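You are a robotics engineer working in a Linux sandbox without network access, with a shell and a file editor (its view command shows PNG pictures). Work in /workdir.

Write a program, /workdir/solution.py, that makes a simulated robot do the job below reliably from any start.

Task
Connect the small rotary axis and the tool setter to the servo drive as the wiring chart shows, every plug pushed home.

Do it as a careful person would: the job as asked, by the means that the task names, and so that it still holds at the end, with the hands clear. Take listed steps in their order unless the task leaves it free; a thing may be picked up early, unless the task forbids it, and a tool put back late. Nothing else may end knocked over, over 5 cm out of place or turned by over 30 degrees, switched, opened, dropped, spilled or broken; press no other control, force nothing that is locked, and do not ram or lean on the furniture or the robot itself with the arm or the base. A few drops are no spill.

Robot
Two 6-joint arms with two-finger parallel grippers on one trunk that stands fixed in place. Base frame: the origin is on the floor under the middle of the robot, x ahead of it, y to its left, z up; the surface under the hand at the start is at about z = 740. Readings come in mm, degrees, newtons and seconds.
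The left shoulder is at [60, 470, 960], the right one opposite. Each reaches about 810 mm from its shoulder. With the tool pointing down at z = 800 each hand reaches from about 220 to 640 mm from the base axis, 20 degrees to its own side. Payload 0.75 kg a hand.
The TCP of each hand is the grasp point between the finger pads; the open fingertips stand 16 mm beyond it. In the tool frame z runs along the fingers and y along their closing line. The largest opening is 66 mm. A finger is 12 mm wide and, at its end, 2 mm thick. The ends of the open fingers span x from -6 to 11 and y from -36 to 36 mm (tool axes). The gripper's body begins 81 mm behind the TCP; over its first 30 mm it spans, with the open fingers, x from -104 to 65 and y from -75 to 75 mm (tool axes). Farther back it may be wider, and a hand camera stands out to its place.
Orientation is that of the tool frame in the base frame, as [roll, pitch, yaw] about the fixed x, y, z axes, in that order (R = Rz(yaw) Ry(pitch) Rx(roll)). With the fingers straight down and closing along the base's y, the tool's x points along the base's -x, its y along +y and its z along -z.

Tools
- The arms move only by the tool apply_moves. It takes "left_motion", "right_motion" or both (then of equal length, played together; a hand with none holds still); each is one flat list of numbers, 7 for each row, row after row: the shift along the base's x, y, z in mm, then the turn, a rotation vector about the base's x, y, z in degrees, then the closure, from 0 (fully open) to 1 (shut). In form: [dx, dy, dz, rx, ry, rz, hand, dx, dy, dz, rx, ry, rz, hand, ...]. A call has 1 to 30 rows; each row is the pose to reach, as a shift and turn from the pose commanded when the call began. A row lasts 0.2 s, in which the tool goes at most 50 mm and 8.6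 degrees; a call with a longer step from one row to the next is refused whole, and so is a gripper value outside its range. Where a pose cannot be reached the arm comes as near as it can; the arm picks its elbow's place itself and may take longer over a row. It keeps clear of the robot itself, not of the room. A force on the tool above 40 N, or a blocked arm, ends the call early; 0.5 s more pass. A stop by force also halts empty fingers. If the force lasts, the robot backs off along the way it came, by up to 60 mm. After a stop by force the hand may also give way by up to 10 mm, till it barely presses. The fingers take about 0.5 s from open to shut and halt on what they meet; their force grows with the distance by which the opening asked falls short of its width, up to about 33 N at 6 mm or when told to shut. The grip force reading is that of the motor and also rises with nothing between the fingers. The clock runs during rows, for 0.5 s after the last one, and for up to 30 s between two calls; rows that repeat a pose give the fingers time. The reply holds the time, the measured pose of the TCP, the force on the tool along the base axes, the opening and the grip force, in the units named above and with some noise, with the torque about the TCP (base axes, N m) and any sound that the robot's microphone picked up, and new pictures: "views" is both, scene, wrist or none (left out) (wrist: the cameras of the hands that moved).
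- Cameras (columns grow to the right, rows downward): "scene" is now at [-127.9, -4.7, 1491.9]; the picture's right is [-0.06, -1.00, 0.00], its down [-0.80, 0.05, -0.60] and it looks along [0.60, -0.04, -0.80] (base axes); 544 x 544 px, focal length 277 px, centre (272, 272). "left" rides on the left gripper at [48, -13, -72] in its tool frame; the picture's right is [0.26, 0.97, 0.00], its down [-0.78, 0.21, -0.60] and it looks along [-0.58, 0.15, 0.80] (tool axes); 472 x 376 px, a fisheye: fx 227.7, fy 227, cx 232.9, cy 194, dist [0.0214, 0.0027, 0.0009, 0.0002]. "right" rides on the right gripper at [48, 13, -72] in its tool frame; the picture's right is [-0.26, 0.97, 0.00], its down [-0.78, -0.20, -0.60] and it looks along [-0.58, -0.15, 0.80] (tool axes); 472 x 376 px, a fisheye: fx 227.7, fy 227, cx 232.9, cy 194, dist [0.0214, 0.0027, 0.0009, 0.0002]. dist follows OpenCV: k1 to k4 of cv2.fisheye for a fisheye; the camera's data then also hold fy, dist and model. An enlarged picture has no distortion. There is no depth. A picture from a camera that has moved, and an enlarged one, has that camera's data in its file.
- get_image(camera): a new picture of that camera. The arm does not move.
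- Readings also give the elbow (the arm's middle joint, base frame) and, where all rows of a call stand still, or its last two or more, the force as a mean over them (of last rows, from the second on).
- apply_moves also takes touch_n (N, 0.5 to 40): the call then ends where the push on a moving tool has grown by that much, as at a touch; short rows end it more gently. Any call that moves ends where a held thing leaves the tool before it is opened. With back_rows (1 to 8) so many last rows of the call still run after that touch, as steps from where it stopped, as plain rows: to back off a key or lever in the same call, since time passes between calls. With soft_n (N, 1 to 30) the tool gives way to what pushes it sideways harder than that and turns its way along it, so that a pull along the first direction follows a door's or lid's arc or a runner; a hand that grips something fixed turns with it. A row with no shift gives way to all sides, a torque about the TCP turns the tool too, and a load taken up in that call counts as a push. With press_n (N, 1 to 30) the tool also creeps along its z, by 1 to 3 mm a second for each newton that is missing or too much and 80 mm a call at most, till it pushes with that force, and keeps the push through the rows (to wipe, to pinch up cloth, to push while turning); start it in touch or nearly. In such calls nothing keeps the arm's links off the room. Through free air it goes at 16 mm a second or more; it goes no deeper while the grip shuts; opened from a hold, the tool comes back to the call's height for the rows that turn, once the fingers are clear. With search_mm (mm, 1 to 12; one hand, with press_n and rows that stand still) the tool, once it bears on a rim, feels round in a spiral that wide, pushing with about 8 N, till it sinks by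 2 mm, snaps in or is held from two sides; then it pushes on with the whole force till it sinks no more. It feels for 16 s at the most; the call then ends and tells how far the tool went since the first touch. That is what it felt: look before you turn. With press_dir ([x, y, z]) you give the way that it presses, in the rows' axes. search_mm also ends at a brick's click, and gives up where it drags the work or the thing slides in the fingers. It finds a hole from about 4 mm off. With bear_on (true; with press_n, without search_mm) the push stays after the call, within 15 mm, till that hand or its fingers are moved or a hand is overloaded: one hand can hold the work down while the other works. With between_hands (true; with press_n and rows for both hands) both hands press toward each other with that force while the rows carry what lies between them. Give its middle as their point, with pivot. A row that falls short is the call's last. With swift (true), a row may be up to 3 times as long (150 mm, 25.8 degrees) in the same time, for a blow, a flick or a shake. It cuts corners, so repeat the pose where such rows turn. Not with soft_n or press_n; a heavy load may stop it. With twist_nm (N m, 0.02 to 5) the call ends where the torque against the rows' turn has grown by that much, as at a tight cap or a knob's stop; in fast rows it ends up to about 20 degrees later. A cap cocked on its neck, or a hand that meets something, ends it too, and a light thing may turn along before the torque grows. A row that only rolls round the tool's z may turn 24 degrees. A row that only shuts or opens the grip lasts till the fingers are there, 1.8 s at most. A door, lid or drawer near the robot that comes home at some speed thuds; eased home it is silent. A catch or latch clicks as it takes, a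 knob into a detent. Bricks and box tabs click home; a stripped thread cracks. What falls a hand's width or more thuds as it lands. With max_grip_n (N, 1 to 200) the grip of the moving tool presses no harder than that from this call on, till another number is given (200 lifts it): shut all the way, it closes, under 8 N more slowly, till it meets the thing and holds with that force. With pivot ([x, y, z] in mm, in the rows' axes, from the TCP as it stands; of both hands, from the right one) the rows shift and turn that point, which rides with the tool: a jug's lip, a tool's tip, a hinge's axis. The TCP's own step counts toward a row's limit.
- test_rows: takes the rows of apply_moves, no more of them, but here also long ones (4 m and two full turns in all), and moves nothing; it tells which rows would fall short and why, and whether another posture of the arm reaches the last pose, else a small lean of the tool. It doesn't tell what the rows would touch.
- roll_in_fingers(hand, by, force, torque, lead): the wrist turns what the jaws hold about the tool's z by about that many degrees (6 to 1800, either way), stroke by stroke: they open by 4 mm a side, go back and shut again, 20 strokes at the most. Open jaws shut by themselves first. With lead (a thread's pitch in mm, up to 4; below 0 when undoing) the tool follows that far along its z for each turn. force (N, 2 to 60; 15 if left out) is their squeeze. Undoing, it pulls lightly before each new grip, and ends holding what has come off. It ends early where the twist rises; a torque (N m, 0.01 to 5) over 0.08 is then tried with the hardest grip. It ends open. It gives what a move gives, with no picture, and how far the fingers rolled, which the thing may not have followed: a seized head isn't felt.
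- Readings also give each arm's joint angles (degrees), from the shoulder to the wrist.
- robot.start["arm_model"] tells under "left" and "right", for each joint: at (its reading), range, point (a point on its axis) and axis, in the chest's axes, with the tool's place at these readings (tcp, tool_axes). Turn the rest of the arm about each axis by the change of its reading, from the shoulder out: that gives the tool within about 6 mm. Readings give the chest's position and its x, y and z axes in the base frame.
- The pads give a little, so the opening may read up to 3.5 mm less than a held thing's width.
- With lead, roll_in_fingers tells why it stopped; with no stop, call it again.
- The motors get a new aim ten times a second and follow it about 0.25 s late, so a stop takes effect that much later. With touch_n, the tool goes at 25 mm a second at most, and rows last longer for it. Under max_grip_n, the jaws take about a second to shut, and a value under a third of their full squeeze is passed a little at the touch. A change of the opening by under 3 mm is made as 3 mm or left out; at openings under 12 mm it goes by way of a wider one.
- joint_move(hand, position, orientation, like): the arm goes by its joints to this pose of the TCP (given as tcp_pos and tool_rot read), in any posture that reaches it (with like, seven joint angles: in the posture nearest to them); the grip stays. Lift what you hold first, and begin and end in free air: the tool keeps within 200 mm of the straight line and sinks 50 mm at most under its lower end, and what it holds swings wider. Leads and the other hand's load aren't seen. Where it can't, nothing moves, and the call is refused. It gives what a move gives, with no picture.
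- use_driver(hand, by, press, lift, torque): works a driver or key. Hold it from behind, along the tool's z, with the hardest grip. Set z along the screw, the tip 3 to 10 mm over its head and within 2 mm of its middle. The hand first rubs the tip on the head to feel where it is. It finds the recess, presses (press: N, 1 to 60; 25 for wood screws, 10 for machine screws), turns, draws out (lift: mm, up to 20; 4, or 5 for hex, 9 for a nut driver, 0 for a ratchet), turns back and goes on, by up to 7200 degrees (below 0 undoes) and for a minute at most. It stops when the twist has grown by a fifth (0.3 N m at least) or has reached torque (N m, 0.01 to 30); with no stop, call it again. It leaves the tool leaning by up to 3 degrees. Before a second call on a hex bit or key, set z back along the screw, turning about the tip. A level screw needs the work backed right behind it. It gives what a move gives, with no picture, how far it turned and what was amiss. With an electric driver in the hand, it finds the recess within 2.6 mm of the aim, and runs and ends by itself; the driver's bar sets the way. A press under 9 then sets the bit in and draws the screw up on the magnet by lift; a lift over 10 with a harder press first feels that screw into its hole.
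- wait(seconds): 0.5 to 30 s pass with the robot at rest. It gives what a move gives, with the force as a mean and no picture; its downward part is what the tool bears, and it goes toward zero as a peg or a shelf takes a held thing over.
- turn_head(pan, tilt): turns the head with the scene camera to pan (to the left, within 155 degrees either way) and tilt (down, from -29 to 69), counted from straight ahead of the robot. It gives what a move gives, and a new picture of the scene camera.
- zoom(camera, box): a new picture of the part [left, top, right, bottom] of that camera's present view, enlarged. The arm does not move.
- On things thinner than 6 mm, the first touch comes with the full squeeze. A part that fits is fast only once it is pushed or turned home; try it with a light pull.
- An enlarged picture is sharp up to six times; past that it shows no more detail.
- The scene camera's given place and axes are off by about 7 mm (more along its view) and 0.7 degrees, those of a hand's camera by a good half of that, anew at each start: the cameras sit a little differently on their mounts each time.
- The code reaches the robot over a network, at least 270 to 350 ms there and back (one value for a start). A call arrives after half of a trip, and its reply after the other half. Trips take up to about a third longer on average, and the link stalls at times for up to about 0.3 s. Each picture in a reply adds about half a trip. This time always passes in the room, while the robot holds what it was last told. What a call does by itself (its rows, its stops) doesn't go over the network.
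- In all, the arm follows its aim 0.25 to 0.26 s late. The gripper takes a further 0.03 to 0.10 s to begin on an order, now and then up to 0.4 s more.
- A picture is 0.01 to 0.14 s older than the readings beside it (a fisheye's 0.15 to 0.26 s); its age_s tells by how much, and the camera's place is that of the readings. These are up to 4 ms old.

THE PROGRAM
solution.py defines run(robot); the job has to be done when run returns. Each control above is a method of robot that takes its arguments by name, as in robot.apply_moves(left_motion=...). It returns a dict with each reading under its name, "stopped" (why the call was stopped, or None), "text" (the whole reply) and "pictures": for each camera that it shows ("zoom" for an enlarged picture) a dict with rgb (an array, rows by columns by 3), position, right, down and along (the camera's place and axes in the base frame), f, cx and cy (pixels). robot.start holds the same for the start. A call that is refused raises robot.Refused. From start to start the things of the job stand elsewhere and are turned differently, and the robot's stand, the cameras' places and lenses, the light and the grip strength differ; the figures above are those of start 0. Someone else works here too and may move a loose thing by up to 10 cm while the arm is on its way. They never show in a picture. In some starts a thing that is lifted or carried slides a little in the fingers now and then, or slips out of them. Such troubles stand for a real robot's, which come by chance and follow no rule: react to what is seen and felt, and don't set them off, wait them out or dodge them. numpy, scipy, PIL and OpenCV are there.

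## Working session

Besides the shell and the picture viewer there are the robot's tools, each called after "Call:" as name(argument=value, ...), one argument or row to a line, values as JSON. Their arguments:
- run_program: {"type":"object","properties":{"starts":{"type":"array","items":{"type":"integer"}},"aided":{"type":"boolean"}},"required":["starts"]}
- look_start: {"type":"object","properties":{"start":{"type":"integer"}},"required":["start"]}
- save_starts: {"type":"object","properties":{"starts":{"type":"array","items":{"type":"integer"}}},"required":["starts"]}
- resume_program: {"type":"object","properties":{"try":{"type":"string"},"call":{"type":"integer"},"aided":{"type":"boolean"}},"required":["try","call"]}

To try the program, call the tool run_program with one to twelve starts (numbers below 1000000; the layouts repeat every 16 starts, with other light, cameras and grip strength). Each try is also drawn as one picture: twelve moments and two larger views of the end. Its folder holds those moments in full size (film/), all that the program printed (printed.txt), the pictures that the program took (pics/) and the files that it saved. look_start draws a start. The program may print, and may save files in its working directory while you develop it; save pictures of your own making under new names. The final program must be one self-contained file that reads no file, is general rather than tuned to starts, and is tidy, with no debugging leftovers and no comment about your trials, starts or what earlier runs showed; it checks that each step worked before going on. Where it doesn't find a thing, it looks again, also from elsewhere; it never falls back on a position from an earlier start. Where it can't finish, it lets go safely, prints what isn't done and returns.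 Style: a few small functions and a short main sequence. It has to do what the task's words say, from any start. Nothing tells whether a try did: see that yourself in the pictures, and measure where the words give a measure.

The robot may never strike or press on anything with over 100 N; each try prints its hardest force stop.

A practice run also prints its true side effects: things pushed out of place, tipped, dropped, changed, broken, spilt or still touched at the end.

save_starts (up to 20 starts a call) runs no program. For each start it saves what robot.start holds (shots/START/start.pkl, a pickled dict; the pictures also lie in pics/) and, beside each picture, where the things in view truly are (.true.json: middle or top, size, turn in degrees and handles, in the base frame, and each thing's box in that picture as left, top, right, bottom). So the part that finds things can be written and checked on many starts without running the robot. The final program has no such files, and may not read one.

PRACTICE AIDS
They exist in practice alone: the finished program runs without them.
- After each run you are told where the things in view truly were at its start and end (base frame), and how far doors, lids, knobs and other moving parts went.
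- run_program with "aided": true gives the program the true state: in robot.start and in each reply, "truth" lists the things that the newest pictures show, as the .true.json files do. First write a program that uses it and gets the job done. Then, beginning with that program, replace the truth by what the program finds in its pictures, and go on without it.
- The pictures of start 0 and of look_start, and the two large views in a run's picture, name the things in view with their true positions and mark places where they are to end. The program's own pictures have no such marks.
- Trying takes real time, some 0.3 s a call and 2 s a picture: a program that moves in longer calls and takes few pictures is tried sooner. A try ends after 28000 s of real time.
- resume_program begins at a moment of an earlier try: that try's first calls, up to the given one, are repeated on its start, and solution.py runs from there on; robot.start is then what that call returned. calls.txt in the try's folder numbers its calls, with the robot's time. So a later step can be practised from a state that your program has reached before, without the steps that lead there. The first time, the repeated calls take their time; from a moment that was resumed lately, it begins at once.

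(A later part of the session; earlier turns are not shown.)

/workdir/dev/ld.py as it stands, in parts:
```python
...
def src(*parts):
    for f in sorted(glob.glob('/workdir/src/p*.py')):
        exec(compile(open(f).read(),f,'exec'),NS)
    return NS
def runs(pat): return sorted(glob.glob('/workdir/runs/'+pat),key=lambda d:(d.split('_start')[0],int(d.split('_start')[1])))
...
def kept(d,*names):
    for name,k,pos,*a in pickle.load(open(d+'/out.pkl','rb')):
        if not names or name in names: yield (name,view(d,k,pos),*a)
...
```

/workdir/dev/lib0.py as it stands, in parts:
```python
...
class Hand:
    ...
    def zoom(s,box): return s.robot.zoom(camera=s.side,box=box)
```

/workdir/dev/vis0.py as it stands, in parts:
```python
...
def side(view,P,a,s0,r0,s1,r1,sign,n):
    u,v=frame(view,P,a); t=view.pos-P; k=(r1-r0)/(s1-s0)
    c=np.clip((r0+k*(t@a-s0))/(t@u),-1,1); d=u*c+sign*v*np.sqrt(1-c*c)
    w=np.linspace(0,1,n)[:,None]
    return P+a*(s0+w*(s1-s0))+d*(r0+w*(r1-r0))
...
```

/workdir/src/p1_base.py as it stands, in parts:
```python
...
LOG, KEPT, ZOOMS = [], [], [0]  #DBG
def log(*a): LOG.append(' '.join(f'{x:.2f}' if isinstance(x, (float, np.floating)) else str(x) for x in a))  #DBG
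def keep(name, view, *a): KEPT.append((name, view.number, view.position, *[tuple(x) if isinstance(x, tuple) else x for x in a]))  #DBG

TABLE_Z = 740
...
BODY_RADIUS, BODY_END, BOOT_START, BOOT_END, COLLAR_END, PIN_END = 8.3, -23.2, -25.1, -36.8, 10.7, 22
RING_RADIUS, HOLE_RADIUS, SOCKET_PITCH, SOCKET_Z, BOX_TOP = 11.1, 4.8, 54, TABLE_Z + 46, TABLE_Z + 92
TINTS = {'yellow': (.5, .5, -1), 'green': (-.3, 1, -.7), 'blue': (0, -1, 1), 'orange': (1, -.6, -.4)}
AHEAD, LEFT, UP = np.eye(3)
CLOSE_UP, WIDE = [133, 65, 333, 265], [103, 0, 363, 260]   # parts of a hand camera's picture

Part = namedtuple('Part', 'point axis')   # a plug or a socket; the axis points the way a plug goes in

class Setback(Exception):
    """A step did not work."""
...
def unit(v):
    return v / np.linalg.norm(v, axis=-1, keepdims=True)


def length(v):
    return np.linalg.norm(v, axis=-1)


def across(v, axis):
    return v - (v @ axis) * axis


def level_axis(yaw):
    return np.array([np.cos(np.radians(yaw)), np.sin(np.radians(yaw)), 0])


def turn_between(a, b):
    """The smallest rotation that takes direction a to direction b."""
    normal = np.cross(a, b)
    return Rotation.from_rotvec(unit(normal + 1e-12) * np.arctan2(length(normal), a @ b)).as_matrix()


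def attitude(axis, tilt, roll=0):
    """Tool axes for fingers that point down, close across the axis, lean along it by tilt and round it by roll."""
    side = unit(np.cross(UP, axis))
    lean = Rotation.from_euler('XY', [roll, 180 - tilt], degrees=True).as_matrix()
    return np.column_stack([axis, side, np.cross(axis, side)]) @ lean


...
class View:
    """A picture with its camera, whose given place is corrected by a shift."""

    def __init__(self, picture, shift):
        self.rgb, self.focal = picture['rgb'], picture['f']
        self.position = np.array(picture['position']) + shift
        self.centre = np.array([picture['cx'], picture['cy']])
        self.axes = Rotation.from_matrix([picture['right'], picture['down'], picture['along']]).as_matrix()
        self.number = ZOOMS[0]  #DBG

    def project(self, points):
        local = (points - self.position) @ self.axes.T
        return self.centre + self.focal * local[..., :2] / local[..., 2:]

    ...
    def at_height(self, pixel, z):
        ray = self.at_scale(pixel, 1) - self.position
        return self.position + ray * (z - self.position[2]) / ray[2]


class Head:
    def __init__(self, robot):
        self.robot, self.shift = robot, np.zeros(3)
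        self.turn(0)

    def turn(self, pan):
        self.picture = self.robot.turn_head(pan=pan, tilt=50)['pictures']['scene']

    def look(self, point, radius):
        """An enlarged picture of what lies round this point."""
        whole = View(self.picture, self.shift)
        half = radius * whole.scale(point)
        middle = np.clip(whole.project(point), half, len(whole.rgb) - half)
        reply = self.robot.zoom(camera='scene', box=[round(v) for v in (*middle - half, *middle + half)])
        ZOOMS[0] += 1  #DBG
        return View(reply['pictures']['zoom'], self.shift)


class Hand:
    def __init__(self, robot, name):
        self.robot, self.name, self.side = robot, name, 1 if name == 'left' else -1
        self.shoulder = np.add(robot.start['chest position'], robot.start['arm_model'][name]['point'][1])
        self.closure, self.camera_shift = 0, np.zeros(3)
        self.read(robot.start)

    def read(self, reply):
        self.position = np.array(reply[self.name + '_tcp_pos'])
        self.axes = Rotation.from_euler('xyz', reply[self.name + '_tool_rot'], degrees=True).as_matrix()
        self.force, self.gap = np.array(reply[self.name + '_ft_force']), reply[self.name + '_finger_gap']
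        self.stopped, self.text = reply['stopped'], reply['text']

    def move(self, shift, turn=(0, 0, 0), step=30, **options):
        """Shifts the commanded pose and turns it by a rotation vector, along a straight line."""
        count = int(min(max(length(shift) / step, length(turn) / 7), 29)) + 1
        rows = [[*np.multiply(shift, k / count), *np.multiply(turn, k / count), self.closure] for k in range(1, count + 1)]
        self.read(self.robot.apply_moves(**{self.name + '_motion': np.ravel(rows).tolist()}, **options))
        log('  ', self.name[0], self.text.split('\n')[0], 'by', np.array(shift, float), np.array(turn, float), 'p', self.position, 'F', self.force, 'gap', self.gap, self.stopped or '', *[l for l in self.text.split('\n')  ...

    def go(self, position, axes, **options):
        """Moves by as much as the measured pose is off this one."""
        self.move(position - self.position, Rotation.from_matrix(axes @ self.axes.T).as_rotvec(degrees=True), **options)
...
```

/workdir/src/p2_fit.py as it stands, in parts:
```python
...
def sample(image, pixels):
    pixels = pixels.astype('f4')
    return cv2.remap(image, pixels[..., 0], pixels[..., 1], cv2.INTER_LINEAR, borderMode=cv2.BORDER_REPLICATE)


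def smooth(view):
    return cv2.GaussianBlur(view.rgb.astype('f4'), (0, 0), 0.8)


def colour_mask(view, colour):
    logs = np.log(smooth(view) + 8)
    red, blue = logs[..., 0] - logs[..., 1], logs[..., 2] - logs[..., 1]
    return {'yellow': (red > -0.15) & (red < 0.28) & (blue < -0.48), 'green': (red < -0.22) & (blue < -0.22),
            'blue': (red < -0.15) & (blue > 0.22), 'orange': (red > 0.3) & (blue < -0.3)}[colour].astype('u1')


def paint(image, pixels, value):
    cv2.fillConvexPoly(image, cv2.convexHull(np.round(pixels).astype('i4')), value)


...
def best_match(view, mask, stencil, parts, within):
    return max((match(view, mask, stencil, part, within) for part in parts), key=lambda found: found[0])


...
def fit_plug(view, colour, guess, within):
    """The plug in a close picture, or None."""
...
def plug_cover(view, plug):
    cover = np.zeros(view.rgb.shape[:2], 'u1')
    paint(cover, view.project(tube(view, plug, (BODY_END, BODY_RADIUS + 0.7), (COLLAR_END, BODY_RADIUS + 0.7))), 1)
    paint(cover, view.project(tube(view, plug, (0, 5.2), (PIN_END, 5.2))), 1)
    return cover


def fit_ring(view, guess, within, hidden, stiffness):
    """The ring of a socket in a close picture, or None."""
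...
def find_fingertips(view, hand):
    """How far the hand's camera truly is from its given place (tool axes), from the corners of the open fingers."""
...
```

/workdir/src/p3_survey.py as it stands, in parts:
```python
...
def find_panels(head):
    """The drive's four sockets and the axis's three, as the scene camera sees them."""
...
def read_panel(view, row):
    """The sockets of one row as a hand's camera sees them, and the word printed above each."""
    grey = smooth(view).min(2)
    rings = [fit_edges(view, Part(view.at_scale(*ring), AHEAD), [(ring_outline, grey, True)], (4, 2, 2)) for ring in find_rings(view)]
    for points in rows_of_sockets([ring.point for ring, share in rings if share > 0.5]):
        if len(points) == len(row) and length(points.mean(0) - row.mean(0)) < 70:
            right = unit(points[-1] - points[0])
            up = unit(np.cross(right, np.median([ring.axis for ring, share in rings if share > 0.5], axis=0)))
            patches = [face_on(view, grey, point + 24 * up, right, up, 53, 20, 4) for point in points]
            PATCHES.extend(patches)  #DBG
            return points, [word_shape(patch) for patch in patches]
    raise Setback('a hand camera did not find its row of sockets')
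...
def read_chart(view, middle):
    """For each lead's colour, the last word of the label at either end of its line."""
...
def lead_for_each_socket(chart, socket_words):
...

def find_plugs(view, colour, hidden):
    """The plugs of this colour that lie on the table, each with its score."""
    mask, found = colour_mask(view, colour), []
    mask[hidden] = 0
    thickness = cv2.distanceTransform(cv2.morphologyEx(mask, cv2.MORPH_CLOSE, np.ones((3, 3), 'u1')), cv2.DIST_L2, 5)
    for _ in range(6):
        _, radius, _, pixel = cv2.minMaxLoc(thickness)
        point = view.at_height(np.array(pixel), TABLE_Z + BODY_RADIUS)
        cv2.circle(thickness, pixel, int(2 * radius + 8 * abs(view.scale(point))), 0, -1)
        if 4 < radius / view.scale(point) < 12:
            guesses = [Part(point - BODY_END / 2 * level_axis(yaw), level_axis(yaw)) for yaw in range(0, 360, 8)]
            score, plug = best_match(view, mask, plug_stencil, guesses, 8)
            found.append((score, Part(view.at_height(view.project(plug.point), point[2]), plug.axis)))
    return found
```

View /workdir/dev/a.png

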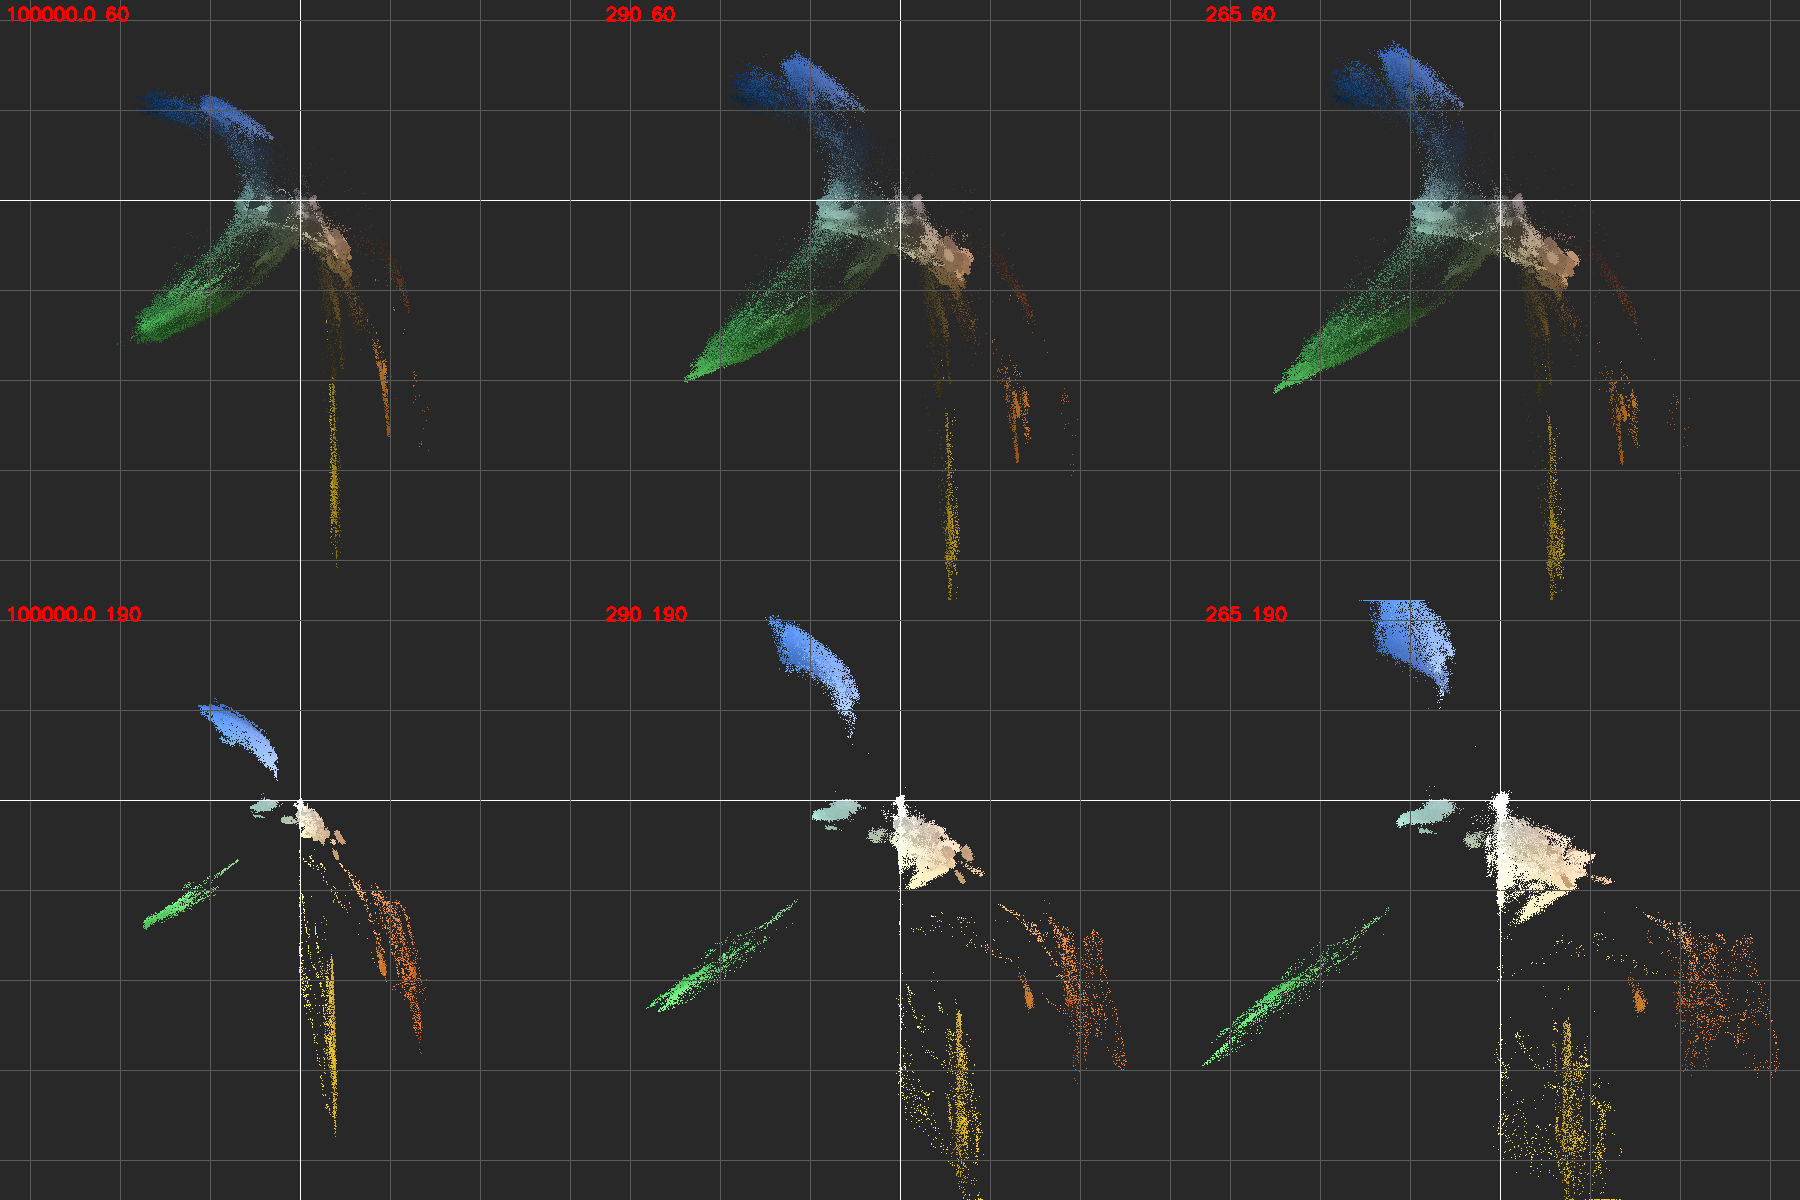

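```bash
cd /workdir; python3 - <<'E'
s=open('src/p1_base.py').read()
s=s[:s.index('class Head:')]+'''class Head:
    def __init__(self, robot):
        self.robot, self.whole = robot, None

    def turn(self, pan):
        self.whole = View(self.robot.turn_head(pan=pan, tilt=50)['pictures']['scene'])

    def look(self, point, radius):
        """An enlarged picture of what lies round this point."""
        half = radius * self.whole.scale(point)
        middle = np.clip(self.whole.project(point), half, len(self.whole.rgb) - half)
        reply = self.robot.zoom(camera='scene', box=[round(v) for v in (*middle - half, *middle + half)])
        ZOOMS[0] += 1  #DBG
        return View(reply['pictures']['zoom'])


class Hand:
    """An arm with its gripper and camera. Its offset brings its readings into line with the scene camera."""

    def __init__(self, robot, name):
        self.robot, self.name, self.side = robot, name, 1 if name == 'left' else -1
        self.shoulder = np.add(robot.start['chest position'], robot.start['arm_model'][name]['point'][1])
        self.opening, self.offset, self.camera_shift = FULL_OPENING, np.zeros(3), np.zeros(3)
        self.reading = robot.start

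    position = property(lambda self: self.reading[self.name + '_tcp_pos'] + self.offset)
    axes = property(lambda self: Rotation.from_euler('xyz', self.reading[self.name + '_tool_rot'], degrees=True).as_matrix())
    force = property(lambda self: np.array(self.reading[self.name + '_ft_force']))
    gap = property(lambda self: self.reading[self.name + '_finger_gap'])

    def move(self, shift, turn=(0, 0, 0), step=30, **options):
        """Shifts the commanded pose along a line and turns it by a rotation vector."""
        count = int(min(max(length(shift) / step, length(turn) / 7), 29)) + 1
        rows = np.linspace(0, [*shift, *turn, 0], count + 1)[1:]
        rows[:, 6] = 1 - self.opening / FULL_OPENING
        self.reading = self.robot.apply_moves(**{self.name + '_motion': rows.ravel().tolist()}, **options)
        text = self.reading['text'].split('\\n'); log('   ', self.name[0], text[0], 'by', np.array(shift, float), np.array(turn, float), 'p', self.position, 'F', self.force, 'gap', self.gap, self.reading['stopped'] or '', *[l for l in text if not l.startswith(('t:', 'left', 'right', 'chest', 'head'))])  #DBG

    def go(self, position, axes, **options):
        """Moves by as much as the measured pose is off this one."""
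        self.move(position - self.position, turn_vector(axes @ self.axes.T), **options)

    def open_to(self, opening):
        self.opening = opening
        self.move((0, 0, 0))

    def park(self):
        """Goes up and aside, out of the scene camera's way."""
        place = self.shoulder + [220, 0, 100]
        if length(place - self.position) > 60:
            self.go(place, attitude(AHEAD, 0), step=40)

    def look(self, box):
        reply = self.robot.zoom(camera=self.name, box=box)
        ZOOMS[0] += 1  #DBG
        return View(reply['pictures']['zoom'], self.offset + self.axes @ self.camera_shift)

    def relative(self, part):
        return Part((part.point - self.position) @ self.axes, part.axis @ self.axes)

    def absolute(self, part):
        return Part(self.position + self.axes @ part.point, self.axes @ part.axis)


@dataclass
class Socket:
    point: np.ndarray
    axis: np.ndarray
    hand: Hand
    colour: str
    filled: bool = False   # a plug may stand in it
    home: bool = False


'''
s=s.replace("def __init__(self, picture, shift):","def __init__(self, picture, shift=0):")
s=s.replace('''def attitude(''','''def turn_vector(matrix):
    return Rotation.from_matrix(matrix).as_rotvec(degrees=True)


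def attitude(''')
s=s.replace('''AHEAD, LEFT, UP = np.eye(3)
''','''AHEAD, LEFT, UP = np.eye(3)
FULL_OPENING, WRIST_TO_TCP, ARM_LINK = 66, 200, 303
PAD = np.array([3.3, 0, 8.5])   # where the fingers hold a plug, in tool axes
''')
open('src/p1_base.py','w').write(s)

s=open('src/p2_fit.py').read()
a=s.index('def colour_mask'); b=s.index('def paint')
s=s[:a]+'''def colour_mask(view, colour):
    image = smooth(view)
    light = np.log(-np.log(1 - (image + 8) / 298))   # undoes the camera's squeezing of highlights
    red, blue, glare = light[..., 0] - light[..., 1], light[..., 2] - light[..., 1], image[..., 0] > 245
    return {'yellow': (red > -0.15) & (red < 0.45) & (blue < -0.58), 'green': (red < -0.26) & (blue < -0.26),
            'blue': (red < -0.1) & (blue > 0.28), 'orange': (red > 0.48 - 0.2 * glare) & (blue < -0.4)}[colour].astype('u1')


'''+s[b:]
open('src/p2_fit.py','w').write(s)

s=open('src/p3_survey.py').read()
s=s.replace("point + 24 * up, right, up, 53, 20, 4","point + 25.5 * up, right, up, 53, 19, 4")
s=s[:s.index('def find_plugs')]+'''def calibrate_camera(hand):
    for tilt in (70, 80, 60):
        hand.go(hand.shoulder + [340, -120 * hand.side, 90], attitude(AHEAD, tilt))
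        shift = find_fingertips(hand.look(WIDE), hand)
        if shift is not None:
            hand.camera_shift += shift
            return
    raise Setback(f'the {hand.name} camera did not find its fingertips')


def visit_panel(hand, row, aside):
    """Looks at a row of sockets from close by, sets the hand's offset by it and gives the sockets' words."""
    for height in (135, 90):
        hand.go(row.mean(0) + [-52, aside, height], attitude(AHEAD, 42))
    view = hand.look(WIDE)
    keep('panel', view, row)  #DBG
    hand.move(50 * UP)
    points, words = read_panel(view, row)
    hand.offset += row.mean(0) - points.mean(0)
    log('offset', hand.name, hand.offset, row)  #DBG
    return words


def survey(head, hands, aside):
    """The sockets from left to right, each with the hand that serves it and the colour that the chart gives it."""
    for hand in hands:
        hand.park()
    head.turn(aside / 4)
    rows = find_panels(head)
    chart_middle = np.vstack(rows).mean(0) + [200, 0, 130]
    chart, words = read_chart(head.look(chart_middle, 330), chart_middle), []
    for hand, row in zip(hands, rows):
        calibrate_camera(hand)
        words += visit_panel(hand, row, aside)
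        hand.park()
    colours = iter(lead_for_each_socket(chart, words))
    return [Socket(point, unit(np.cross(row[0] - row[-1], UP)), hand, next(colours)) for hand, row in zip(hands, rows) for point in row]


def find_plugs(view, colour):
    """What looks like a plug of this colour lying on the table, with its score."""
    mask, found = colour_mask(view, colour), []
    thickness = cv2.distanceTransform(cv2.morphologyEx(mask, cv2.MORPH_CLOSE, np.ones((5, 5), 'u1')), cv2.DIST_L2, 5)
    for _ in range(30):
        _, radius, _, pixel = cv2.minMaxLoc(thickness)
        point = view.at_height(np.array(pixel), TABLE_Z + BODY_RADIUS)
        scale = abs(view.scale(point))
        cv2.circle(thickness, pixel, int(2 * radius + 8 * scale), 0, -1)
        if 4 < radius / scale < 13 and min(*pixel, len(mask) - max(pixel)) > 32 * scale:
            guesses = [Part(point - BODY_END / 2 * level_axis(yaw), level_axis(yaw)) for yaw in range(0, 360, 6)]
            score, plug = best_match(view, mask, plug_stencil, guesses, 8)
            found.append((score, Part(view.at_height(view.project(plug.point), point[2]), plug.axis)))
    return found


def loose_plugs(views, sockets):
    """The plugs on the table by colour, the best seen first, each with the table points where other leads lie near it."""
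    plugs = {colour: [] for colour in TINTS}
    for colour in TINTS:
        found = [(score, plug, view) for view in views for score, plug in find_plugs(view, colour)]
        missing = sum(socket.colour == colour and not socket.filled for socket in sockets)
        for score, plug, view in sorted(found, key=lambda item: -item[0]):
            if score > 0.6 and len(plugs[colour]) < missing and clearance(plug.point, sockets) > 0 \\
                    and all(length(plug.point - other.point) > 30 for other, _ in plugs[colour]):
                grid = plug.point + np.pad(np.mgrid[-55:56:2, -55:56:2].T, ((0, 0), (0, 0), (0, 1)))
                others = sum(sample(colour_mask(view, other), view.project(grid)) for other in TINTS if other != colour)
                plugs[colour].append((plug, grid[others > 0]))
                log('  loose', colour, plug.point, round(np.degrees(np.arctan2(plug.axis[1], plug.axis[0]))), score)  #DBG
    return plugs


'''
open('src/p3_survey.py','w').write(s)
E
cat > src/p4_plan.py <<'E'
# ---------------------------------------------------------------- choosing grasps

@dataclass
class Grasp:
    hand: Hand
    along: float
    tilt: float
    roll: float
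    facing: int = 1   # -1: with the hand's camera on the side of the plug's pin

    @property
    def opening(self):
        return 29 if self.along > BODY_END else 21

    def pose(self, plug):
        axes = attitude(self.facing * plug.axis, self.tilt, self.roll)
        return plug.point + self.along * plug.axis - axes @ PAD, axes


def gripper_points(opening):
    """Points on the outside of the fingers, their rail and the two camera housings, in tool axes."""
    points = [(x, side * (opening / 2 + np.interp(z, (-30, 16), (21, 2))), z) for z in np.linspace(-55, 16, 9)
              for x in np.linspace(np.interp(z, (-55, 16), (-28, -2)), np.interp(z, (-55, 16), (28, 8)), 3) for side in (-1, 1)]
    points += product((-35, -10, 15), np.linspace(-75, 75, 11), (-72, -95))
    points += product((35, 50, 65), (-33, 0, 33), (-60, -95))
    points += product((-108, -60), (-21, 21), (-100, -140))
    return np.array(points)


def clearance(points, sockets):
    """How far points are from the row of devices and from the plugs that stand in them."""
    last = sockets[-1]
    depth = (points - last.point) @ unit(np.cross(sockets[0].point - last.point, UP))
    distances = [-depth, points[..., 2] - BOX_TOP - np.clip(depth, 0, 30), last.point[1] - 45 - points[..., 1]]
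    nearest = np.max(distances, axis=0)
    for socket in sockets:
        if socket.filled:
            along = np.clip((points - socket.point) @ socket.axis, -50, 0)
            nearest = np.minimum(nearest, length(points - socket.point - np.multiply.outer(along, socket.axis)) - BODY_RADIUS)
    return nearest


def strain(grasp, plug, sockets):
    """How awkward a grasp is: by the arm's reach, by the last joint's range and by lack of room for the gripper."""
    position, axes = grasp.pose(plug)
    arm = position - grasp.hand.offset - WRIST_TO_TCP * axes[:, 2] - grasp.hand.shoulder
    forearm = arm / 2 - unit(across(UP, unit(arm))) * np.sqrt(max(ARM_LINK ** 2 - arm @ arm / 4, 0))
    last_joint = np.degrees(np.arccos(np.clip(unit(np.cross(forearm, axes[:, 2])) @ axes[:, 1], -1, 1)))
    points = gripper_points(grasp.opening)
    crowding = 1 + 0.08 * length(points - PAD) - clearance(position + points @ axes.T, sockets)
    return np.interp(length(arm), (500, 560, 580, 900), (0, 1, 5, 200)) + max(last_joint - 160, 0) + max(crowding.max(), 0)


def clutter(grasp, plug, other_leads):
    """How much of other leads lies where the fingers come down and shut."""
    offsets = other_leads - plug.point - grasp.along * plug.axis
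    caught = (abs(offsets @ plug.axis) < 7) & (abs(offsets @ np.cross(UP, plug.axis)) < grasp.opening / 2 + 1)
    return min(0.25 * caught.sum(), 6)


def plan_insertion(socket, sockets, along, tilt):
    """The least strain, and the roll for it, of pushing a plug home that is held like this."""
    home = Part(socket.point - COLLAR_END * socket.axis, socket.axis)
    others = [other for other in sockets if other is not socket]
    ends = [Socket(end.point, end.axis, end.hand, end.colour) for end in (sockets[0], sockets[-1])]
    return min((strain(Grasp(socket.hand, along, tilt, roll), home, [ends[0], *others, ends[1]]) + 0.03 * abs(roll), roll)
               for roll in range(-50, 51, 5))


def plan_grasp(plug, other_leads, socket, sockets):
    """The cheapest grasp that serves both to pick the plug up and to push it home, and its cost."""
    options = []
    for tilt in (20, 13, 28):
        insertion, _ = plan_insertion(socket, sockets, -9, tilt)
        for along, roll in product((-9, -13, -5), (0, -6, 6, -12, 12, -18, 18)):
            grasp = Grasp(socket.hand, along, tilt, roll)
            cost = strain(grasp, plug, sockets) + clutter(grasp, plug, other_leads) + 0.08 * abs(roll) + 0.1 * abs(along + 9)
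            options.append((cost + insertion / 2 + 0.04 * abs(tilt - 20), grasp))
    return min(options, key=lambda option: option[0])


def plan_shift(plug, other_leads, socket, sockets, hands):
    """A grasp by either hand, and a place on the way to the free table before the socket, to lay the plug down at."""
    yaw = np.degrees(np.arctan2(plug.axis[1], plug.axis[0]))
    goal = socket.point - 150 * socket.axis + 50 * plug.axis[1] * LEFT
    way = across(goal - plug.point, UP)
    way, turn = way * min(1, 130 / length(way)), np.clip(np.clip(yaw, -75, 75) - yaw, -60, 60)
    options = []
    for hand, along, facing, tilt, roll in product(hands, (-11, -33), (1, -1), (15, 0, 30, -15), (0, -12, 12, -22, 22, -30, 30)):
        grasp = Grasp(hand, along, tilt, roll, facing)
        cost = strain(grasp, plug, sockets) + clutter(grasp, plug, other_leads)
        cost += 0.06 * abs(roll) + 0.03 * abs(tilt - 15) + (along < BODY_END) + (facing < 0) / 2
        for share in (1, 0.6):
            place = Part(plug.point + share * way, level_axis(yaw + share * turn))
            options.append((cost + strain(grasp, place, sockets) + 4 * (1 - share), grasp, place))
    log('  shift cost', min(o[0] for o in options))  #DBG
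    return min(options, key=lambda option: option[0])[1:]


E
cat > src/p5_act.py <<'E'
# ---------------------------------------------------------------- handling one plug

def see_plug(hand, colour, guess, within, box=CLOSE_UP):
    view = hand.look(box)
    plug = fit_plug(view, colour, guess, within)
    if plug is None:
        raise Setback(f'the {colour} plug is not where it was')
    return plug, view


def check_hold(hand):
    if hand.gap < 3 or hand.reading['stopped']:
        raise Setback(f'the plug was lost or the {hand.name} hand was stopped')


def pick(grasp, colour, plug):
    """Steers the fingers round the plug by the hand's camera and shuts them. Gives the plug in tool axes."""
    hand = grasp.hand
    hand.opening = grasp.opening
    position, axes = grasp.pose(plug)
    hand.go(position + [-40, 0, 110], axes)
    hand.go(position + [-22, 0, 50], axes)
    plug, _ = see_plug(hand, colour, plug, 35, WIDE)
    for _ in range(3):
        position, axes = grasp.pose(plug)
        hand.go(position + [-8, 0, 30], axes)
        plug, _ = see_plug(hand, colour, plug, 10, WIDE)
        position, _ = grasp.pose(plug)
        for height in (20, 12):
            hand.go(position + height * UP, axes)
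        hand.go(position - 3 * UP, axes, step=4, touch_n=9)
        plug, _ = see_plug(hand, colour, plug, 10)
        miss = (grasp.pose(plug)[0] - hand.position) @ hand.axes
        log('  miss', miss)  #DBG
        if (abs(miss) < [4, 5, 3.5]).all():
            held = hand.relative(plug)
            hand.open_to(0)
            check_hold(hand)
            return Part(held.point * [1, 0, 1], held.axis)
        hand.move([-10, 0, 65])
    raise Setback(f'the fingers did not get round the {colour} plug')


def lay_down(hand, position, axes):
    """Lowers what the hand holds onto the table, lets go and rises."""
    hand.go(position + 30 * UP, axes, step=20)
    hand.go(position - 3 * UP, axes, step=4, touch_n=6)
    hand.open_to(29)
    hand.move(90 * UP)


def shift_plug(colour, plug, grasp, place):
    log('SHIFT', colour, grasp.hand.name, grasp.along, grasp.tilt, grasp.roll, grasp.facing, 'to', place.point, place.axis)  #DBG
    pick(grasp, colour, plug)
    grasp.hand.move([-20, 0, 45])
    check_hold(grasp.hand)
    lay_down(grasp.hand, *grasp.pose(place))


def carry(hand, socket, held, roll):
    """Brings the held plug before its socket, above the plugs that are in already. Gives the plug in tool axes."""
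    hand.move([-15, 0, 85])
    check_hold(hand)
    held = hand.relative(see_plug(hand, socket.colour, hand.absolute(held), 10)[0])
    log('  held', held.point - held.axis * (held.point - PAD) @ held.axis, (PAD - held.point) @ held.axis, np.degrees(np.arcsin(held.axis[1:])))  #DBG
    axes = attitude(socket.axis, np.degrees(np.arcsin(held.axis[2])), roll)
    for distance, height in ((75, 40), (45, 12)):
        hand.go(socket.point - (distance + PIN_END) * socket.axis + height * UP - axes @ held.point, axes, step=20)
        check_hold(hand)
    return held


def line_up(hand, socket, held, bias):
    """Steers the pin to just before the hole, always moving forward so that the joints' play stays taken up."""
    ring, sightings = Part(socket.point, socket.axis), 0
    for distance in (32, 23, 15, 9, 4, 1):
        plug, view = see_plug(hand, socket.colour, hand.absolute(held), 8)
        held = hand.relative(plug)
        seen = fit_ring(view, ring, 8 if sightings else 22, plug_cover(view, plug), 3 if sightings > 1 else 0.05)
        if seen is not None:
            ring, sightings = seen, sightings + 1
        elif not sightings and distance < 20:
            raise Setback(f'the socket for the {socket.colour} plug was not seen')
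        upright = turn_between(ring.axis, socket.axis)   # the wrist is not quite turned as it reads
        turn = turn_between(plug.axis, ring.axis) if distance > 10 else np.eye(3)
        tip = hand.position + turn @ (plug.point + PIN_END * plug.axis - hand.position)
        log('  tip-ring', upright @ (plug.point + PIN_END * plug.axis - ring.point), 'angle', np.degrees(upright @ plug.axis - socket.axis)[1:])  #DBG
        goal = hand.position + upright @ (ring.point - tip) - distance * socket.axis + bias
        hand.move(goal - hand.position, turn_vector(turn), step=5)
        check_hold(hand)
    for _ in range(6):
        miss = across(goal - hand.position, socket.axis)
        if length(miss) < 0.6:
            break
        hand.move(miss)
    log('  final miss', goal - hand.position)  #DBG
    return held, goal


def push_home(hand, socket, start):
    """Pushes in small steps along the line through start, against the arm's sag. Tells whether the plug clicked."""
    axes, commanded, turned, first, clicked = hand.axes, np.zeros(3), np.zeros(3), hand.position, False
    for _ in range(16):
        shift, turn = across(start - hand.position, socket.axis) + 3 * socket.axis, turn_vector(axes @ hand.axes.T)
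        hand.move(shift, turn)
        commanded, turned = commanded + shift, turned + turn
        if clicked or hand.reading['stopped'] or -hand.force @ socket.axis > 34:
            break
        clicked = any(sound in hand.reading['text'] for sound in ('snap', 'click'))
    clicked = clicked or any(sound in hand.reading['text'] for sound in ('snap', 'click'))
    log('PUSH', socket.colour, hand.name, 'clicked', clicked, 'travel', (hand.position - first) @ socket.axis, 'F', hand.force)  #DBG
    if not hand.reading['stopped']:
        hand.move(hand.position - first - commanded, -turned)
    return clicked


def let_go(hand):
    hand.open_to(29)
    hand.move(-55 * hand.axes[:, 2] + 10 * UP)


def inspect(socket, sockets):
    """Looks whether the socket holds its plug, and whether that is home. Gives the plug."""
    hand, home = socket.hand, Part(socket.point - COLLAR_END * socket.axis, socket.axis)
    position, axes = Grasp(hand, -9, 20, plan_insertion(socket, sockets, -9, 20)[1]).pose(home)
    hand.opening = 50
    for height in (30, 0):
        hand.go(position - 45 * axes[:, 2] + height * UP, axes)
    view = hand.look(WIDE)
    plug = fit_plug(view, socket.colour, home, 20)
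    ring = plug and fit_ring(view, Part(plug.point + COLLAR_END * plug.axis, plug.axis), 9, plug_cover(view, plug), 3)
    socket.filled = bool(ring)
    socket.home = socket.filled and (ring.point - plug.point) @ ring.axis < COLLAR_END + 2
    if ring: log('INSPECT', socket.colour, hand.name, socket.home, turn_between(ring.axis, AHEAD) @ (ring.point - plug.point), 'angle', np.degrees(plug.axis - ring.axis)[1:])  #DBG
    else: log('INSPECT', socket.colour, hand.name, 'none')  #DBG
    return plug


def plug_in(socket, sockets, grasp, plug):
    hand = socket.hand
    roll = plan_insertion(socket, sockets, grasp.along, grasp.tilt)[1]
    log('PLUG', socket.colour, hand.name, socket.point, 'along', grasp.along, 'tilt', grasp.tilt, 'roll', grasp.roll, 'then', roll)  #DBG
    held = carry(hand, socket, pick(grasp, socket.colour, plug), roll)
    for bias in (0, 1.2, -1.2):
        held, start = line_up(hand, socket, held, bias * UP)
        if push_home(hand, socket, start):
            let_go(hand)
            socket.filled = socket.home = True
            inspect(socket, sockets)  #DBG
            return
        for distance, height in ((20, 0), (55, 10)):
            hand.go(start - distance * socket.axis + height * UP, hand.axes, step=5)
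        check_hold(hand)
    raise Setback(f'the {socket.colour} plug did not go home')


# ---------------------------------------------------------------- the job

def table_views(head, sockets):
    middle = np.mean([socket.point for socket in sockets], axis=0)
    views = [head.look(np.array([380, middle[1] + y, TABLE_Z]), 220) for y in (-240, 30, 300)]
    for view in views: keep('table', view)  #DBG
    return views


def choose_end(plugs, socket):
    """Of the ends of the socket's lead, the one on the socket's side."""
    if not plugs[socket.colour]:
        raise Setback(f'no loose {socket.colour} plug was found')
    return max(plugs[socket.colour], key=lambda end: socket.hand.side * end[0].point[1])


def work_on(socket, sockets, head, hands, may_shift):
    """One step: lays a plug that is in the way or awkward to take somewhere better, or else plugs this socket."""
    for hand in hands:
        hand.park()
    plugs = loose_plugs(table_views(head, sockets), sockets)
    plug, other_leads = choose_end(plugs, socket)
    cost, grasp = plan_grasp(plug, other_leads, socket, sockets)
    log('  cost', cost)  #DBG
    for other in sockets:
        if may_shift and not other.filled and other.colour != socket.colour and plugs[other.colour]:
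            end, near = choose_end(plugs, other)
            if (abs(end.point - socket.point)[:2] < [85, 45]).all():
                return shift_plug(other.colour, end, *plan_shift(end, near, other, sockets, hands))
    if cost > (5 if may_shift else 12):
        return shift_plug(socket.colour, plug, *plan_shift(plug, other_leads, socket, sockets, hands))
    plug_in(socket, sockets, grasp, plug)


def free_hand(hand, sockets):
    """After a setback: lays down what the hand still holds and lifts it clear."""
    if hand.opening == 0 and hand.gap > 3:
        position = hand.position - max(110 - (sockets[0].point - hand.position) @ sockets[0].axis, 0) * sockets[0].axis
        hand.go(position, hand.axes, step=10)
        lay_down(hand, np.append(position[:2], TABLE_Z + 16), hand.axes)
    elif hand.position[2] < BOX_TOP + 30:
        hand.open_to(29)
        hand.move([-20, 0, 90])


def work_order(sockets):
    """The axis's sockets, then the tool setter's, then the others; each hand works toward its own side."""
    def rank(socket):
        return socket.hand.side, sum(other.colour == socket.colour for other in sockets), socket.hand.side * socket.point[1]
    return sorted(sockets, key=rank)


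def run(robot):
    head, hands = Head(robot), [Hand(robot, 'left'), Hand(robot, 'right')]
    sockets = survey(head, hands, 0)
    for socket in work_order(sockets):
        for attempt in range(5):
            try:
                work_on(socket, sockets, head, hands, attempt < 3)
            except Setback as setback:
                print(setback)
                log('SETBACK', setback)  #DBG
                for hand in hands:
                    free_hand(hand, sockets)
            if socket.filled:
                break
    for hand in hands:
        hand.park()
    table_views(head, sockets)  #DBG
    print('home:', ''.join(s.colour[0] if s.home else '-' for s in sockets))  #DBG
_run = run  #DBG
def run(robot):  #DBG
    try: _run(robot)  #DBG
    except Exception: log('CRASH', traceback.format_exc()); print(traceback.format_exc())  #DBG
    finally: open('log.txt', 'w').write('\n'.join(LOG) + '\n'); pickle.dump(KEPT, open('out.pkl', 'wb'))  #DBG
E
cat > dev/build.sh <<'E'
#!/bin/bash
cd /workdir
if [ "$1" = final ]; then cat src/p*.py | grep -v '#DBG' > solution.py; else cat src/p*.py > solution.py; fi
python3 -c "import ast;ast.parse(open('solution.py').read())" && wc -l solution.py
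E
chmod +x dev/build.sh; dev/build.sh
cat > dev/t16.py <<'E'
import sys,time; sys.path.insert(0,'/workdir/dev')
from ld import *; globals().update(src())
from types import SimpleNamespace as SN
start=pickle.load(open('shots/0/start.pkl','rb'))
for d in runs('011*'):
    hands=[Hand(SN(start=start),n) for n in ('left','right')]
    rows=[k[-1] for k in kept(d,'panel')]; cols=iter('yellow green blue orange blue orange green'.split())
    S=[Socket(p,unit(np.cross(row[0]-row[-1],UP)),h,next(cols)) for h,row in zip(hands,rows) for p in row]
    LOG.clear(); t=time.time(); pl=loose_plugs([k[1] for k in kept(d,'table')],S); print(d[-2:],f'{time.time()-t:.1f}s',' '.join(l.split()[-1] for l in LOG))
    for s in work_order(S):
        try: p,o=choose_end(pl,s)
        except Setback as e: print(e); continue
        c,g=plan_grasp(p,o,s,S); line=f'   {s.colour[0]} {p.point[:2]} {c:.1f} ({g.along},{g.tilt},{g.roll}) ins {np.array(plan_insertion(s,S,-9,g.tilt))}'
        if c>5:
            g,pl2=plan_shift(p,o,s,S,hands); line+=f' SHIFT {g.hand.name} ({g.along},{g.tilt},{g.roll},{g.facing}) {pl2.point[:2]} {LOG[-1]}'
        if c>2: print(line)
        s.filled=True
E
python3 dev/t16.py
```

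```text
858 solution.py
16 1.6s 0.91 0.95 0.94 0.90 0.86 0.89 0.86
   o [ 472.2 -233.6] 12.5 (-13,13,18) ins [0.3 0. ] SHIFT right (-11,-15,-22,-1) [ 359.  -297.6]   shift cost 8.78
   y [465.  -29.8] 9.4 (-13,13,18) ins [  0.6 -10. ] SHIFT left (-11,15,22,1) [354.8  39.3]   shift cost 2.25
   b [448.9 146.6] 8.7 (-9,13,-18) ins [  3.5 -20. ] SHIFT left (-11,15,22,-1) [360.4  51.4]   shift cost 1.82
17 1.3s 0.94 0.94 0.93 0.95 0.93 0.88 0.88
18 1.7s 0.81 0.94 0.91 0.92 0.91 0.90 0.90
   b [ 426.5 -294.7] 9.4 (-5,13,12) ins [0.2 0. ] SHIFT right (-11,30,0,-1) [ 342.5 -195.5]   shift cost 0.95
   o [ 383.6 -126.1] 3.1 (-13,20,18) ins [0. 0.]
   y [403.6  82.5] 7.8 (-9,13,18) ins [0.2 0. ] SHIFT left (-33,15,22,1) [307.7 135.4]   shift cost 5.82
   b [418.7 194.7] 11.0 (-9,13,-18) ins [ 0.4 -5. ] SHIFT left (-33,-15,30,-1) [308.5 129. ]   shift cost 4.20
19 3.5s 0.90 0.96 0.92 0.95 0.93 0.87 0.69
   o [ 305.1 -206.2] 3.7 (-9,20,0) ins [ 0.4 10. ]
   y [488.7  51.9] 2.9 (-9,20,6) ins [0.1 0. ]
   o [316.4 296.2] 6.8 (-9,20,0) ins [  1.6 -30. ] SHIFT left (-33,15,0,1) [374.4 179.8]   shift cost 2.50
20 3.7s 0.91 0.92 0.91 0.94 0.93 0.92 0.90
   b [ 530.5 -241.8] 10.0 (-5,13,18) ins [ 3.5 20. ] SHIFT right (-11,15,0,-1) [ 442.3 -146.2]   shift cost 0.61
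   y [499.7  67. ] 4.6 (-9,13,18) ins [0.2 0. ]
   b [528.8 262.5] 24.6 (-13,13,-18) ins [  0.8 -10. ] SHIFT left (-33,-15,30,-1) [414.6 200.4]   shift cost 4.20
21 1.3s 0.91 0.94 0.92 0.95 0.92 0.89 0.88
   b [ 490.7 -348.1] 4.7 (-5,13,12) ins [0.3 5. ]
   y [451.   15.1] 3.0 (-5,20,12) ins [0. 0.]
   b [506.4 150.8] 28.1 (-9,13,-18) ins [  2.5 -10. ] SHIFT left (-33,0,30,-1) [389.6  93.9]   shift cost 3.75
22 1.7s 0.94 0.94 0.93 0.93 0.92 0.90 0.89
   b [ 455.2 -271.1] 5.3 (-13,13,18) ins [0.6 5. ] SHIFT right (-11,15,-22,-1) [ 366.  -176.6]   shift cost 1.82
   y [479.2  99.9] 13.4 (-13,20,18) ins [0. 0.] SHIFT left (-33,15,22,1) [357.6 145.9]   shift cost 3.57
23 1.4s 0.90 0.92 0.91 0.89 0.89 0.90 0.89
   g [478. 151.] 9.1 (-9,13,-18) ins [  1.5 -10. ] SHIFT left (-11,0,-22,1) [363.8  89.5]   shift cost 1.77
```

```bash
cd /workdir; wc -l src/*; python3 - <<'E'
s=open('src/p4_plan.py').read()
s=s.replace('''    caught = (abs(offsets @ plug.axis) < 7) & (abs(offsets @ np.cross(UP, plug.axis)) < grasp.opening / 2 + 1)
''','''    sideways = abs(offsets @ np.cross(UP, plug.axis))
    caught = (abs(offsets @ plug.axis) < 7) & (sideways > grasp.opening / 2 - 5) & (sideways < grasp.opening / 2 + 2)
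''').replace("min(0.25 * caught.sum(), 6)","min(0.5 * caught.sum(), 6)")
open('src/p4_plan.py','w').write(s)
E
dev/build.sh
```

```text
  172 src/p1_base.py
  191 src/p2_fit.py
  165 src/p3_survey.py
   99 src/p4_plan.py
  231 src/p5_act.py
  858 total
859 solution.py
```

Call:
run_program(
  starts=[19],
  aided=true,
)

```text
start 19: the program ran to its end; ended at 1640 s after 1237 calls; force stops 10, the hardest at 48 N; side effects: none; picture: runs/012_start19/film.png
truly, at the start (base frame, mm): orange lead middle [301.0, 37.0, 743.0]; orange plug middle [304.0, 280.0, 748.0], turned -1.0 degrees; orange plug middle [298.0, -205.0, 748.0], turned -1.0 degrees; green lead middle [375.0, 20.0, 743.0]; green plug middle [361.0, 262.0, 748.0], turned 3.0 degrees; green plug middle [388.0, -223.0, 748.0], turned 3.0 degrees; blue lead middle [454.0, 61.0, 743.0]; blue plug middle [452.0, 303.0, 748.0], turned 0.0 degrees; blue plug middle [455.0, -182.0, 748.0], turned 0.0 degrees; yellow lead middle [498.0, 217.0, 744.0]; yellow plug middle [478.0, 50.0, 748.0], turned -3.0 degrees; stepped top jaw middle [393.0, 545.0, 760.0], turned 3.0 degrees; stepped top jaw middle [478.0, 545.0, 760.0], turned -4.0 degrees
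truly, at the end (base frame, mm): orange lead middle [323.0, 100.0, 743.0]; orange plug middle [288.0, 314.0, 749.0], turned -4.0 degrees; orange plug middle [478.0, 34.0, 749.0], turned 92.0 degrees; green lead middle [404.0, -220.0, 750.0]; green plug middle [454.0, -204.0, 749.0], turned -86.0 degrees; green plug middle [536.0, -214.0, 786.0], turned -75.0 degrees; blue lead middle [414.0, 17.0, 758.0]; blue plug middle [455.0, 62.0, 749.0], turned -83.0 degrees; blue plug middle [537.0, -106.0, 787.0], turned -175.0 degrees; yellow lead middle [481.0, 258.0, 753.0]; yellow plug middle [537.0, 191.0, 787.0], turned -104.0 degrees; stepped top jaw middle [393.0, 545.0, 760.0], turned 3.0 degrees; rest pad middle [427.0, -627.0, 761.0], turned -90.0 degrees; heel post middle [427.0, -669.0, 771.0], turned -90.0 degrees; locating pin middle [473.0, -627.0, 769.0], turned -90.0 degrees; master jaw middle [385.0, 630.0, 759.0], turned -6.0 degrees
no loose orange plug was found
no loose orange plug was found
no loose orange plug was found
no loose orange plug was found
no loose orange plug was found
the green plug is not where it was
the green plug is not where it was
the green plug is not where it was
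the socket for the green plug was not seen
the yellow plug is not where it was
the plug was lost or the left hand was stopped
no loose yellow plug was found
no loose yellow plug was found
the orange plug did not go home
the plug was lost or the left hand was stopped
the orange plug did not go home
the orange plug did not go home
the blue plug did not go home
the plug was lost or the left hand was stopped
the plug was lost or the left hand was stopped
the socket for the blue plug was not seen
the plug was lost or the left hand was stopped
no loose green plug was found
no loose green plug was found
no loose green plug was found
no loose green plug was found
no loose green plug was found
home: ----b--
```

```bash
cd /workdir; grep -v '^    [lr] t\|fit_\|loose\|tip-ring' runs/012_start19/log.txt | cut -c1-150 | head -90
```

```text
  fingertips left [-0.8 -1.2 -4.9] 1.24
offset left [15.  14.5 -5. ] [[573.3 199.3 786. ]
 [572.5 144.  786. ]
 [571.6  89.2 786. ]
 [570.8  34.3 786. ]]
  fingertips right [-4.4 -3.2  2.3] 1.05
offset right [10.  16.7  1.2] [[ 568.6 -102.5  786. ]
 [ 568.  -157.2  786. ]
 [ 567.2 -211.8  786. ]]
likeness [93.2 93.4 93.4 92.7 94.4 93.1 94.9] [72.1 80.6 79.2 59.1 17.6 19.7 17. ]
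  cost 0.73
PLUG blue right [ 568.6 -102.5  786. ] along -9 tilt 20 roll 0 then 15
  miss [-0.5  0.   0.4]
  held [ 2.   6.4 19.2] -9.86 [-1.2 19.1]
  final miss [ 0.2  0.2 -0.4]
PUSH blue right clicked False travel 9.07 F [-29.6  -0.5  -1.3]
  final miss [-1.  -0.1  0.1]
PUSH blue right clicked True travel 10.68 F [-24.   -2.6   1.2]
INSPECT blue right True [10.6 -0.5  1.3] angle [-0.  0.]
  cost 0.00
PLUG green right [ 567.2 -211.8  786. ] along -9 tilt 20 roll 0 then 0
  miss [ 0.8  0.1 -0.4]
  held [ 2.1  5.4 17.4] -8.17 [ 1.  19.9]
  final miss [1.7 0.2 1.6]
PUSH green right clicked False travel 26.37 F [-14.8  -5.7   6.1]
SETBACK the green plug is not where it was
  cost 0.00
PLUG green right [ 567.2 -211.8  786. ] along -9 tilt 20 roll 0 then 0
SETBACK the green plug is not where it was
  cost 0.00
PLUG green right [ 567.2 -211.8  786. ] along -9 tilt 20 roll 0 then 0
  miss [-0.1  0.8 -0.2]
  held [ 2.2  4.4 17.1] -8.40 [-1.3 19.7]
  final miss [-0.5 -0.1  0.6]
PUSH green right clicked True travel 11.29 F [-20.7  -5.9   6.8]
INSPECT green right none
  cost 64.27
  shift cost 7.39
SHIFT green right -11 30 -30 -1 to [ 417.2 -239.1  748.3] [ 0.1 -1.   0. ]
SETBACK the green plug is not where it was
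  cost 2.21
PLUG green right [ 567.2 -211.8  786. ] along -9 tilt 28 roll -12 then 0
  miss [2.2 0.6 2.5]
  held [ 0.3  0.3 18.8] -8.60 [-0.2 28.3]
  final miss [0.5 0.1 0.5]
PUSH green right clicked False travel 27.16 F [-28.8   3.2  -5.2]
SETBACK the socket for the green plug was not seen
  cost 1.07
PLUG yellow left [573.3 199.3 786. ] along -9 tilt 20 roll 6 then 0
SETBACK the yellow plug is not where it was
  cost 1.07
PLUG yellow left [573.3 199.3 786. ] along -9 tilt 20 roll 6 then 0
  miss [ 1.4 -2.8  1.8]
  held [ 2.   4.4 17.9] -7.56 [ 0.2 20.4]
SETBACK the plug was lost or the left hand was stopped
  cost 0.00
PLUG yellow left [573.3 199.3 786. ] along -9 tilt 20 roll 0 then 0
  miss [ 2.6 -0.2 -0.4]
  held [ 2.2  5.7 16.2] -6.62 [-0.4 20.5]
  final miss [-0.2  0.6  0. ]
PUSH yellow left clicked False travel 7.20 F [-34.6   9.3   5.8]
  final miss [-0.1  0.5 -0. ]
PUSH yellow left clicked True travel 10.50 F [-26.7   8.8   4.6]
INSPECT yellow left none
  cost 25.05
  shift cost 0.11
SHIFT orange right -11 15 0 1 to [371.9 -94.7 748.3] [ 0.3 -1.   0. ]
  miss [ 0.8  0.2 -0.9]
  cost 2.01
PLUG orange left [570.8  34.3 786. ] along -9 tilt 28 roll 0 then -30
  miss [ 4.3 -1.2 -0.7]
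  miss [ 2.5 -2.6  0.2]
  held [ 1.3  2.7 15.1] -5.94 [-1.3 29. ]
  final miss [ 1.9  0.3 -0.2]
PUSH orange left clicked False travel 7.32 F [-33.9  10.5   2.9]
  final miss [ 0.5  0.5 -0. ]
PUSH orange left clicked False travel 7.32 F [-28.1   5.1  -1.3]
  final miss [-0.7  0.4 -0.4]
PUSH orange left clicked False travel 6.52 F [-32.3   9.5   1.2]
SETBACK the orange plug did not go home
  cost 2.15
PLUG orange left [570.8  34.3 786. ] along -9 tilt 20 roll -6 then -35
  miss [3.4 0.6 3.4]
  held [ 2.   4.8 17.6] -6.63 [-0.  20.4]
  final miss [-0.3  0.   0. ]
PUSH orange left clicked False travel 6.73 F [-30.6   3.5  -5.3]
  final miss [ 0.3 -0.2 -0.3]
PUSH orange left clicked False travel 6.53 F [-26.7   4.9  -5.1]
SETBACK the plug was lost or the left hand was stopped
  cost 1.84
```

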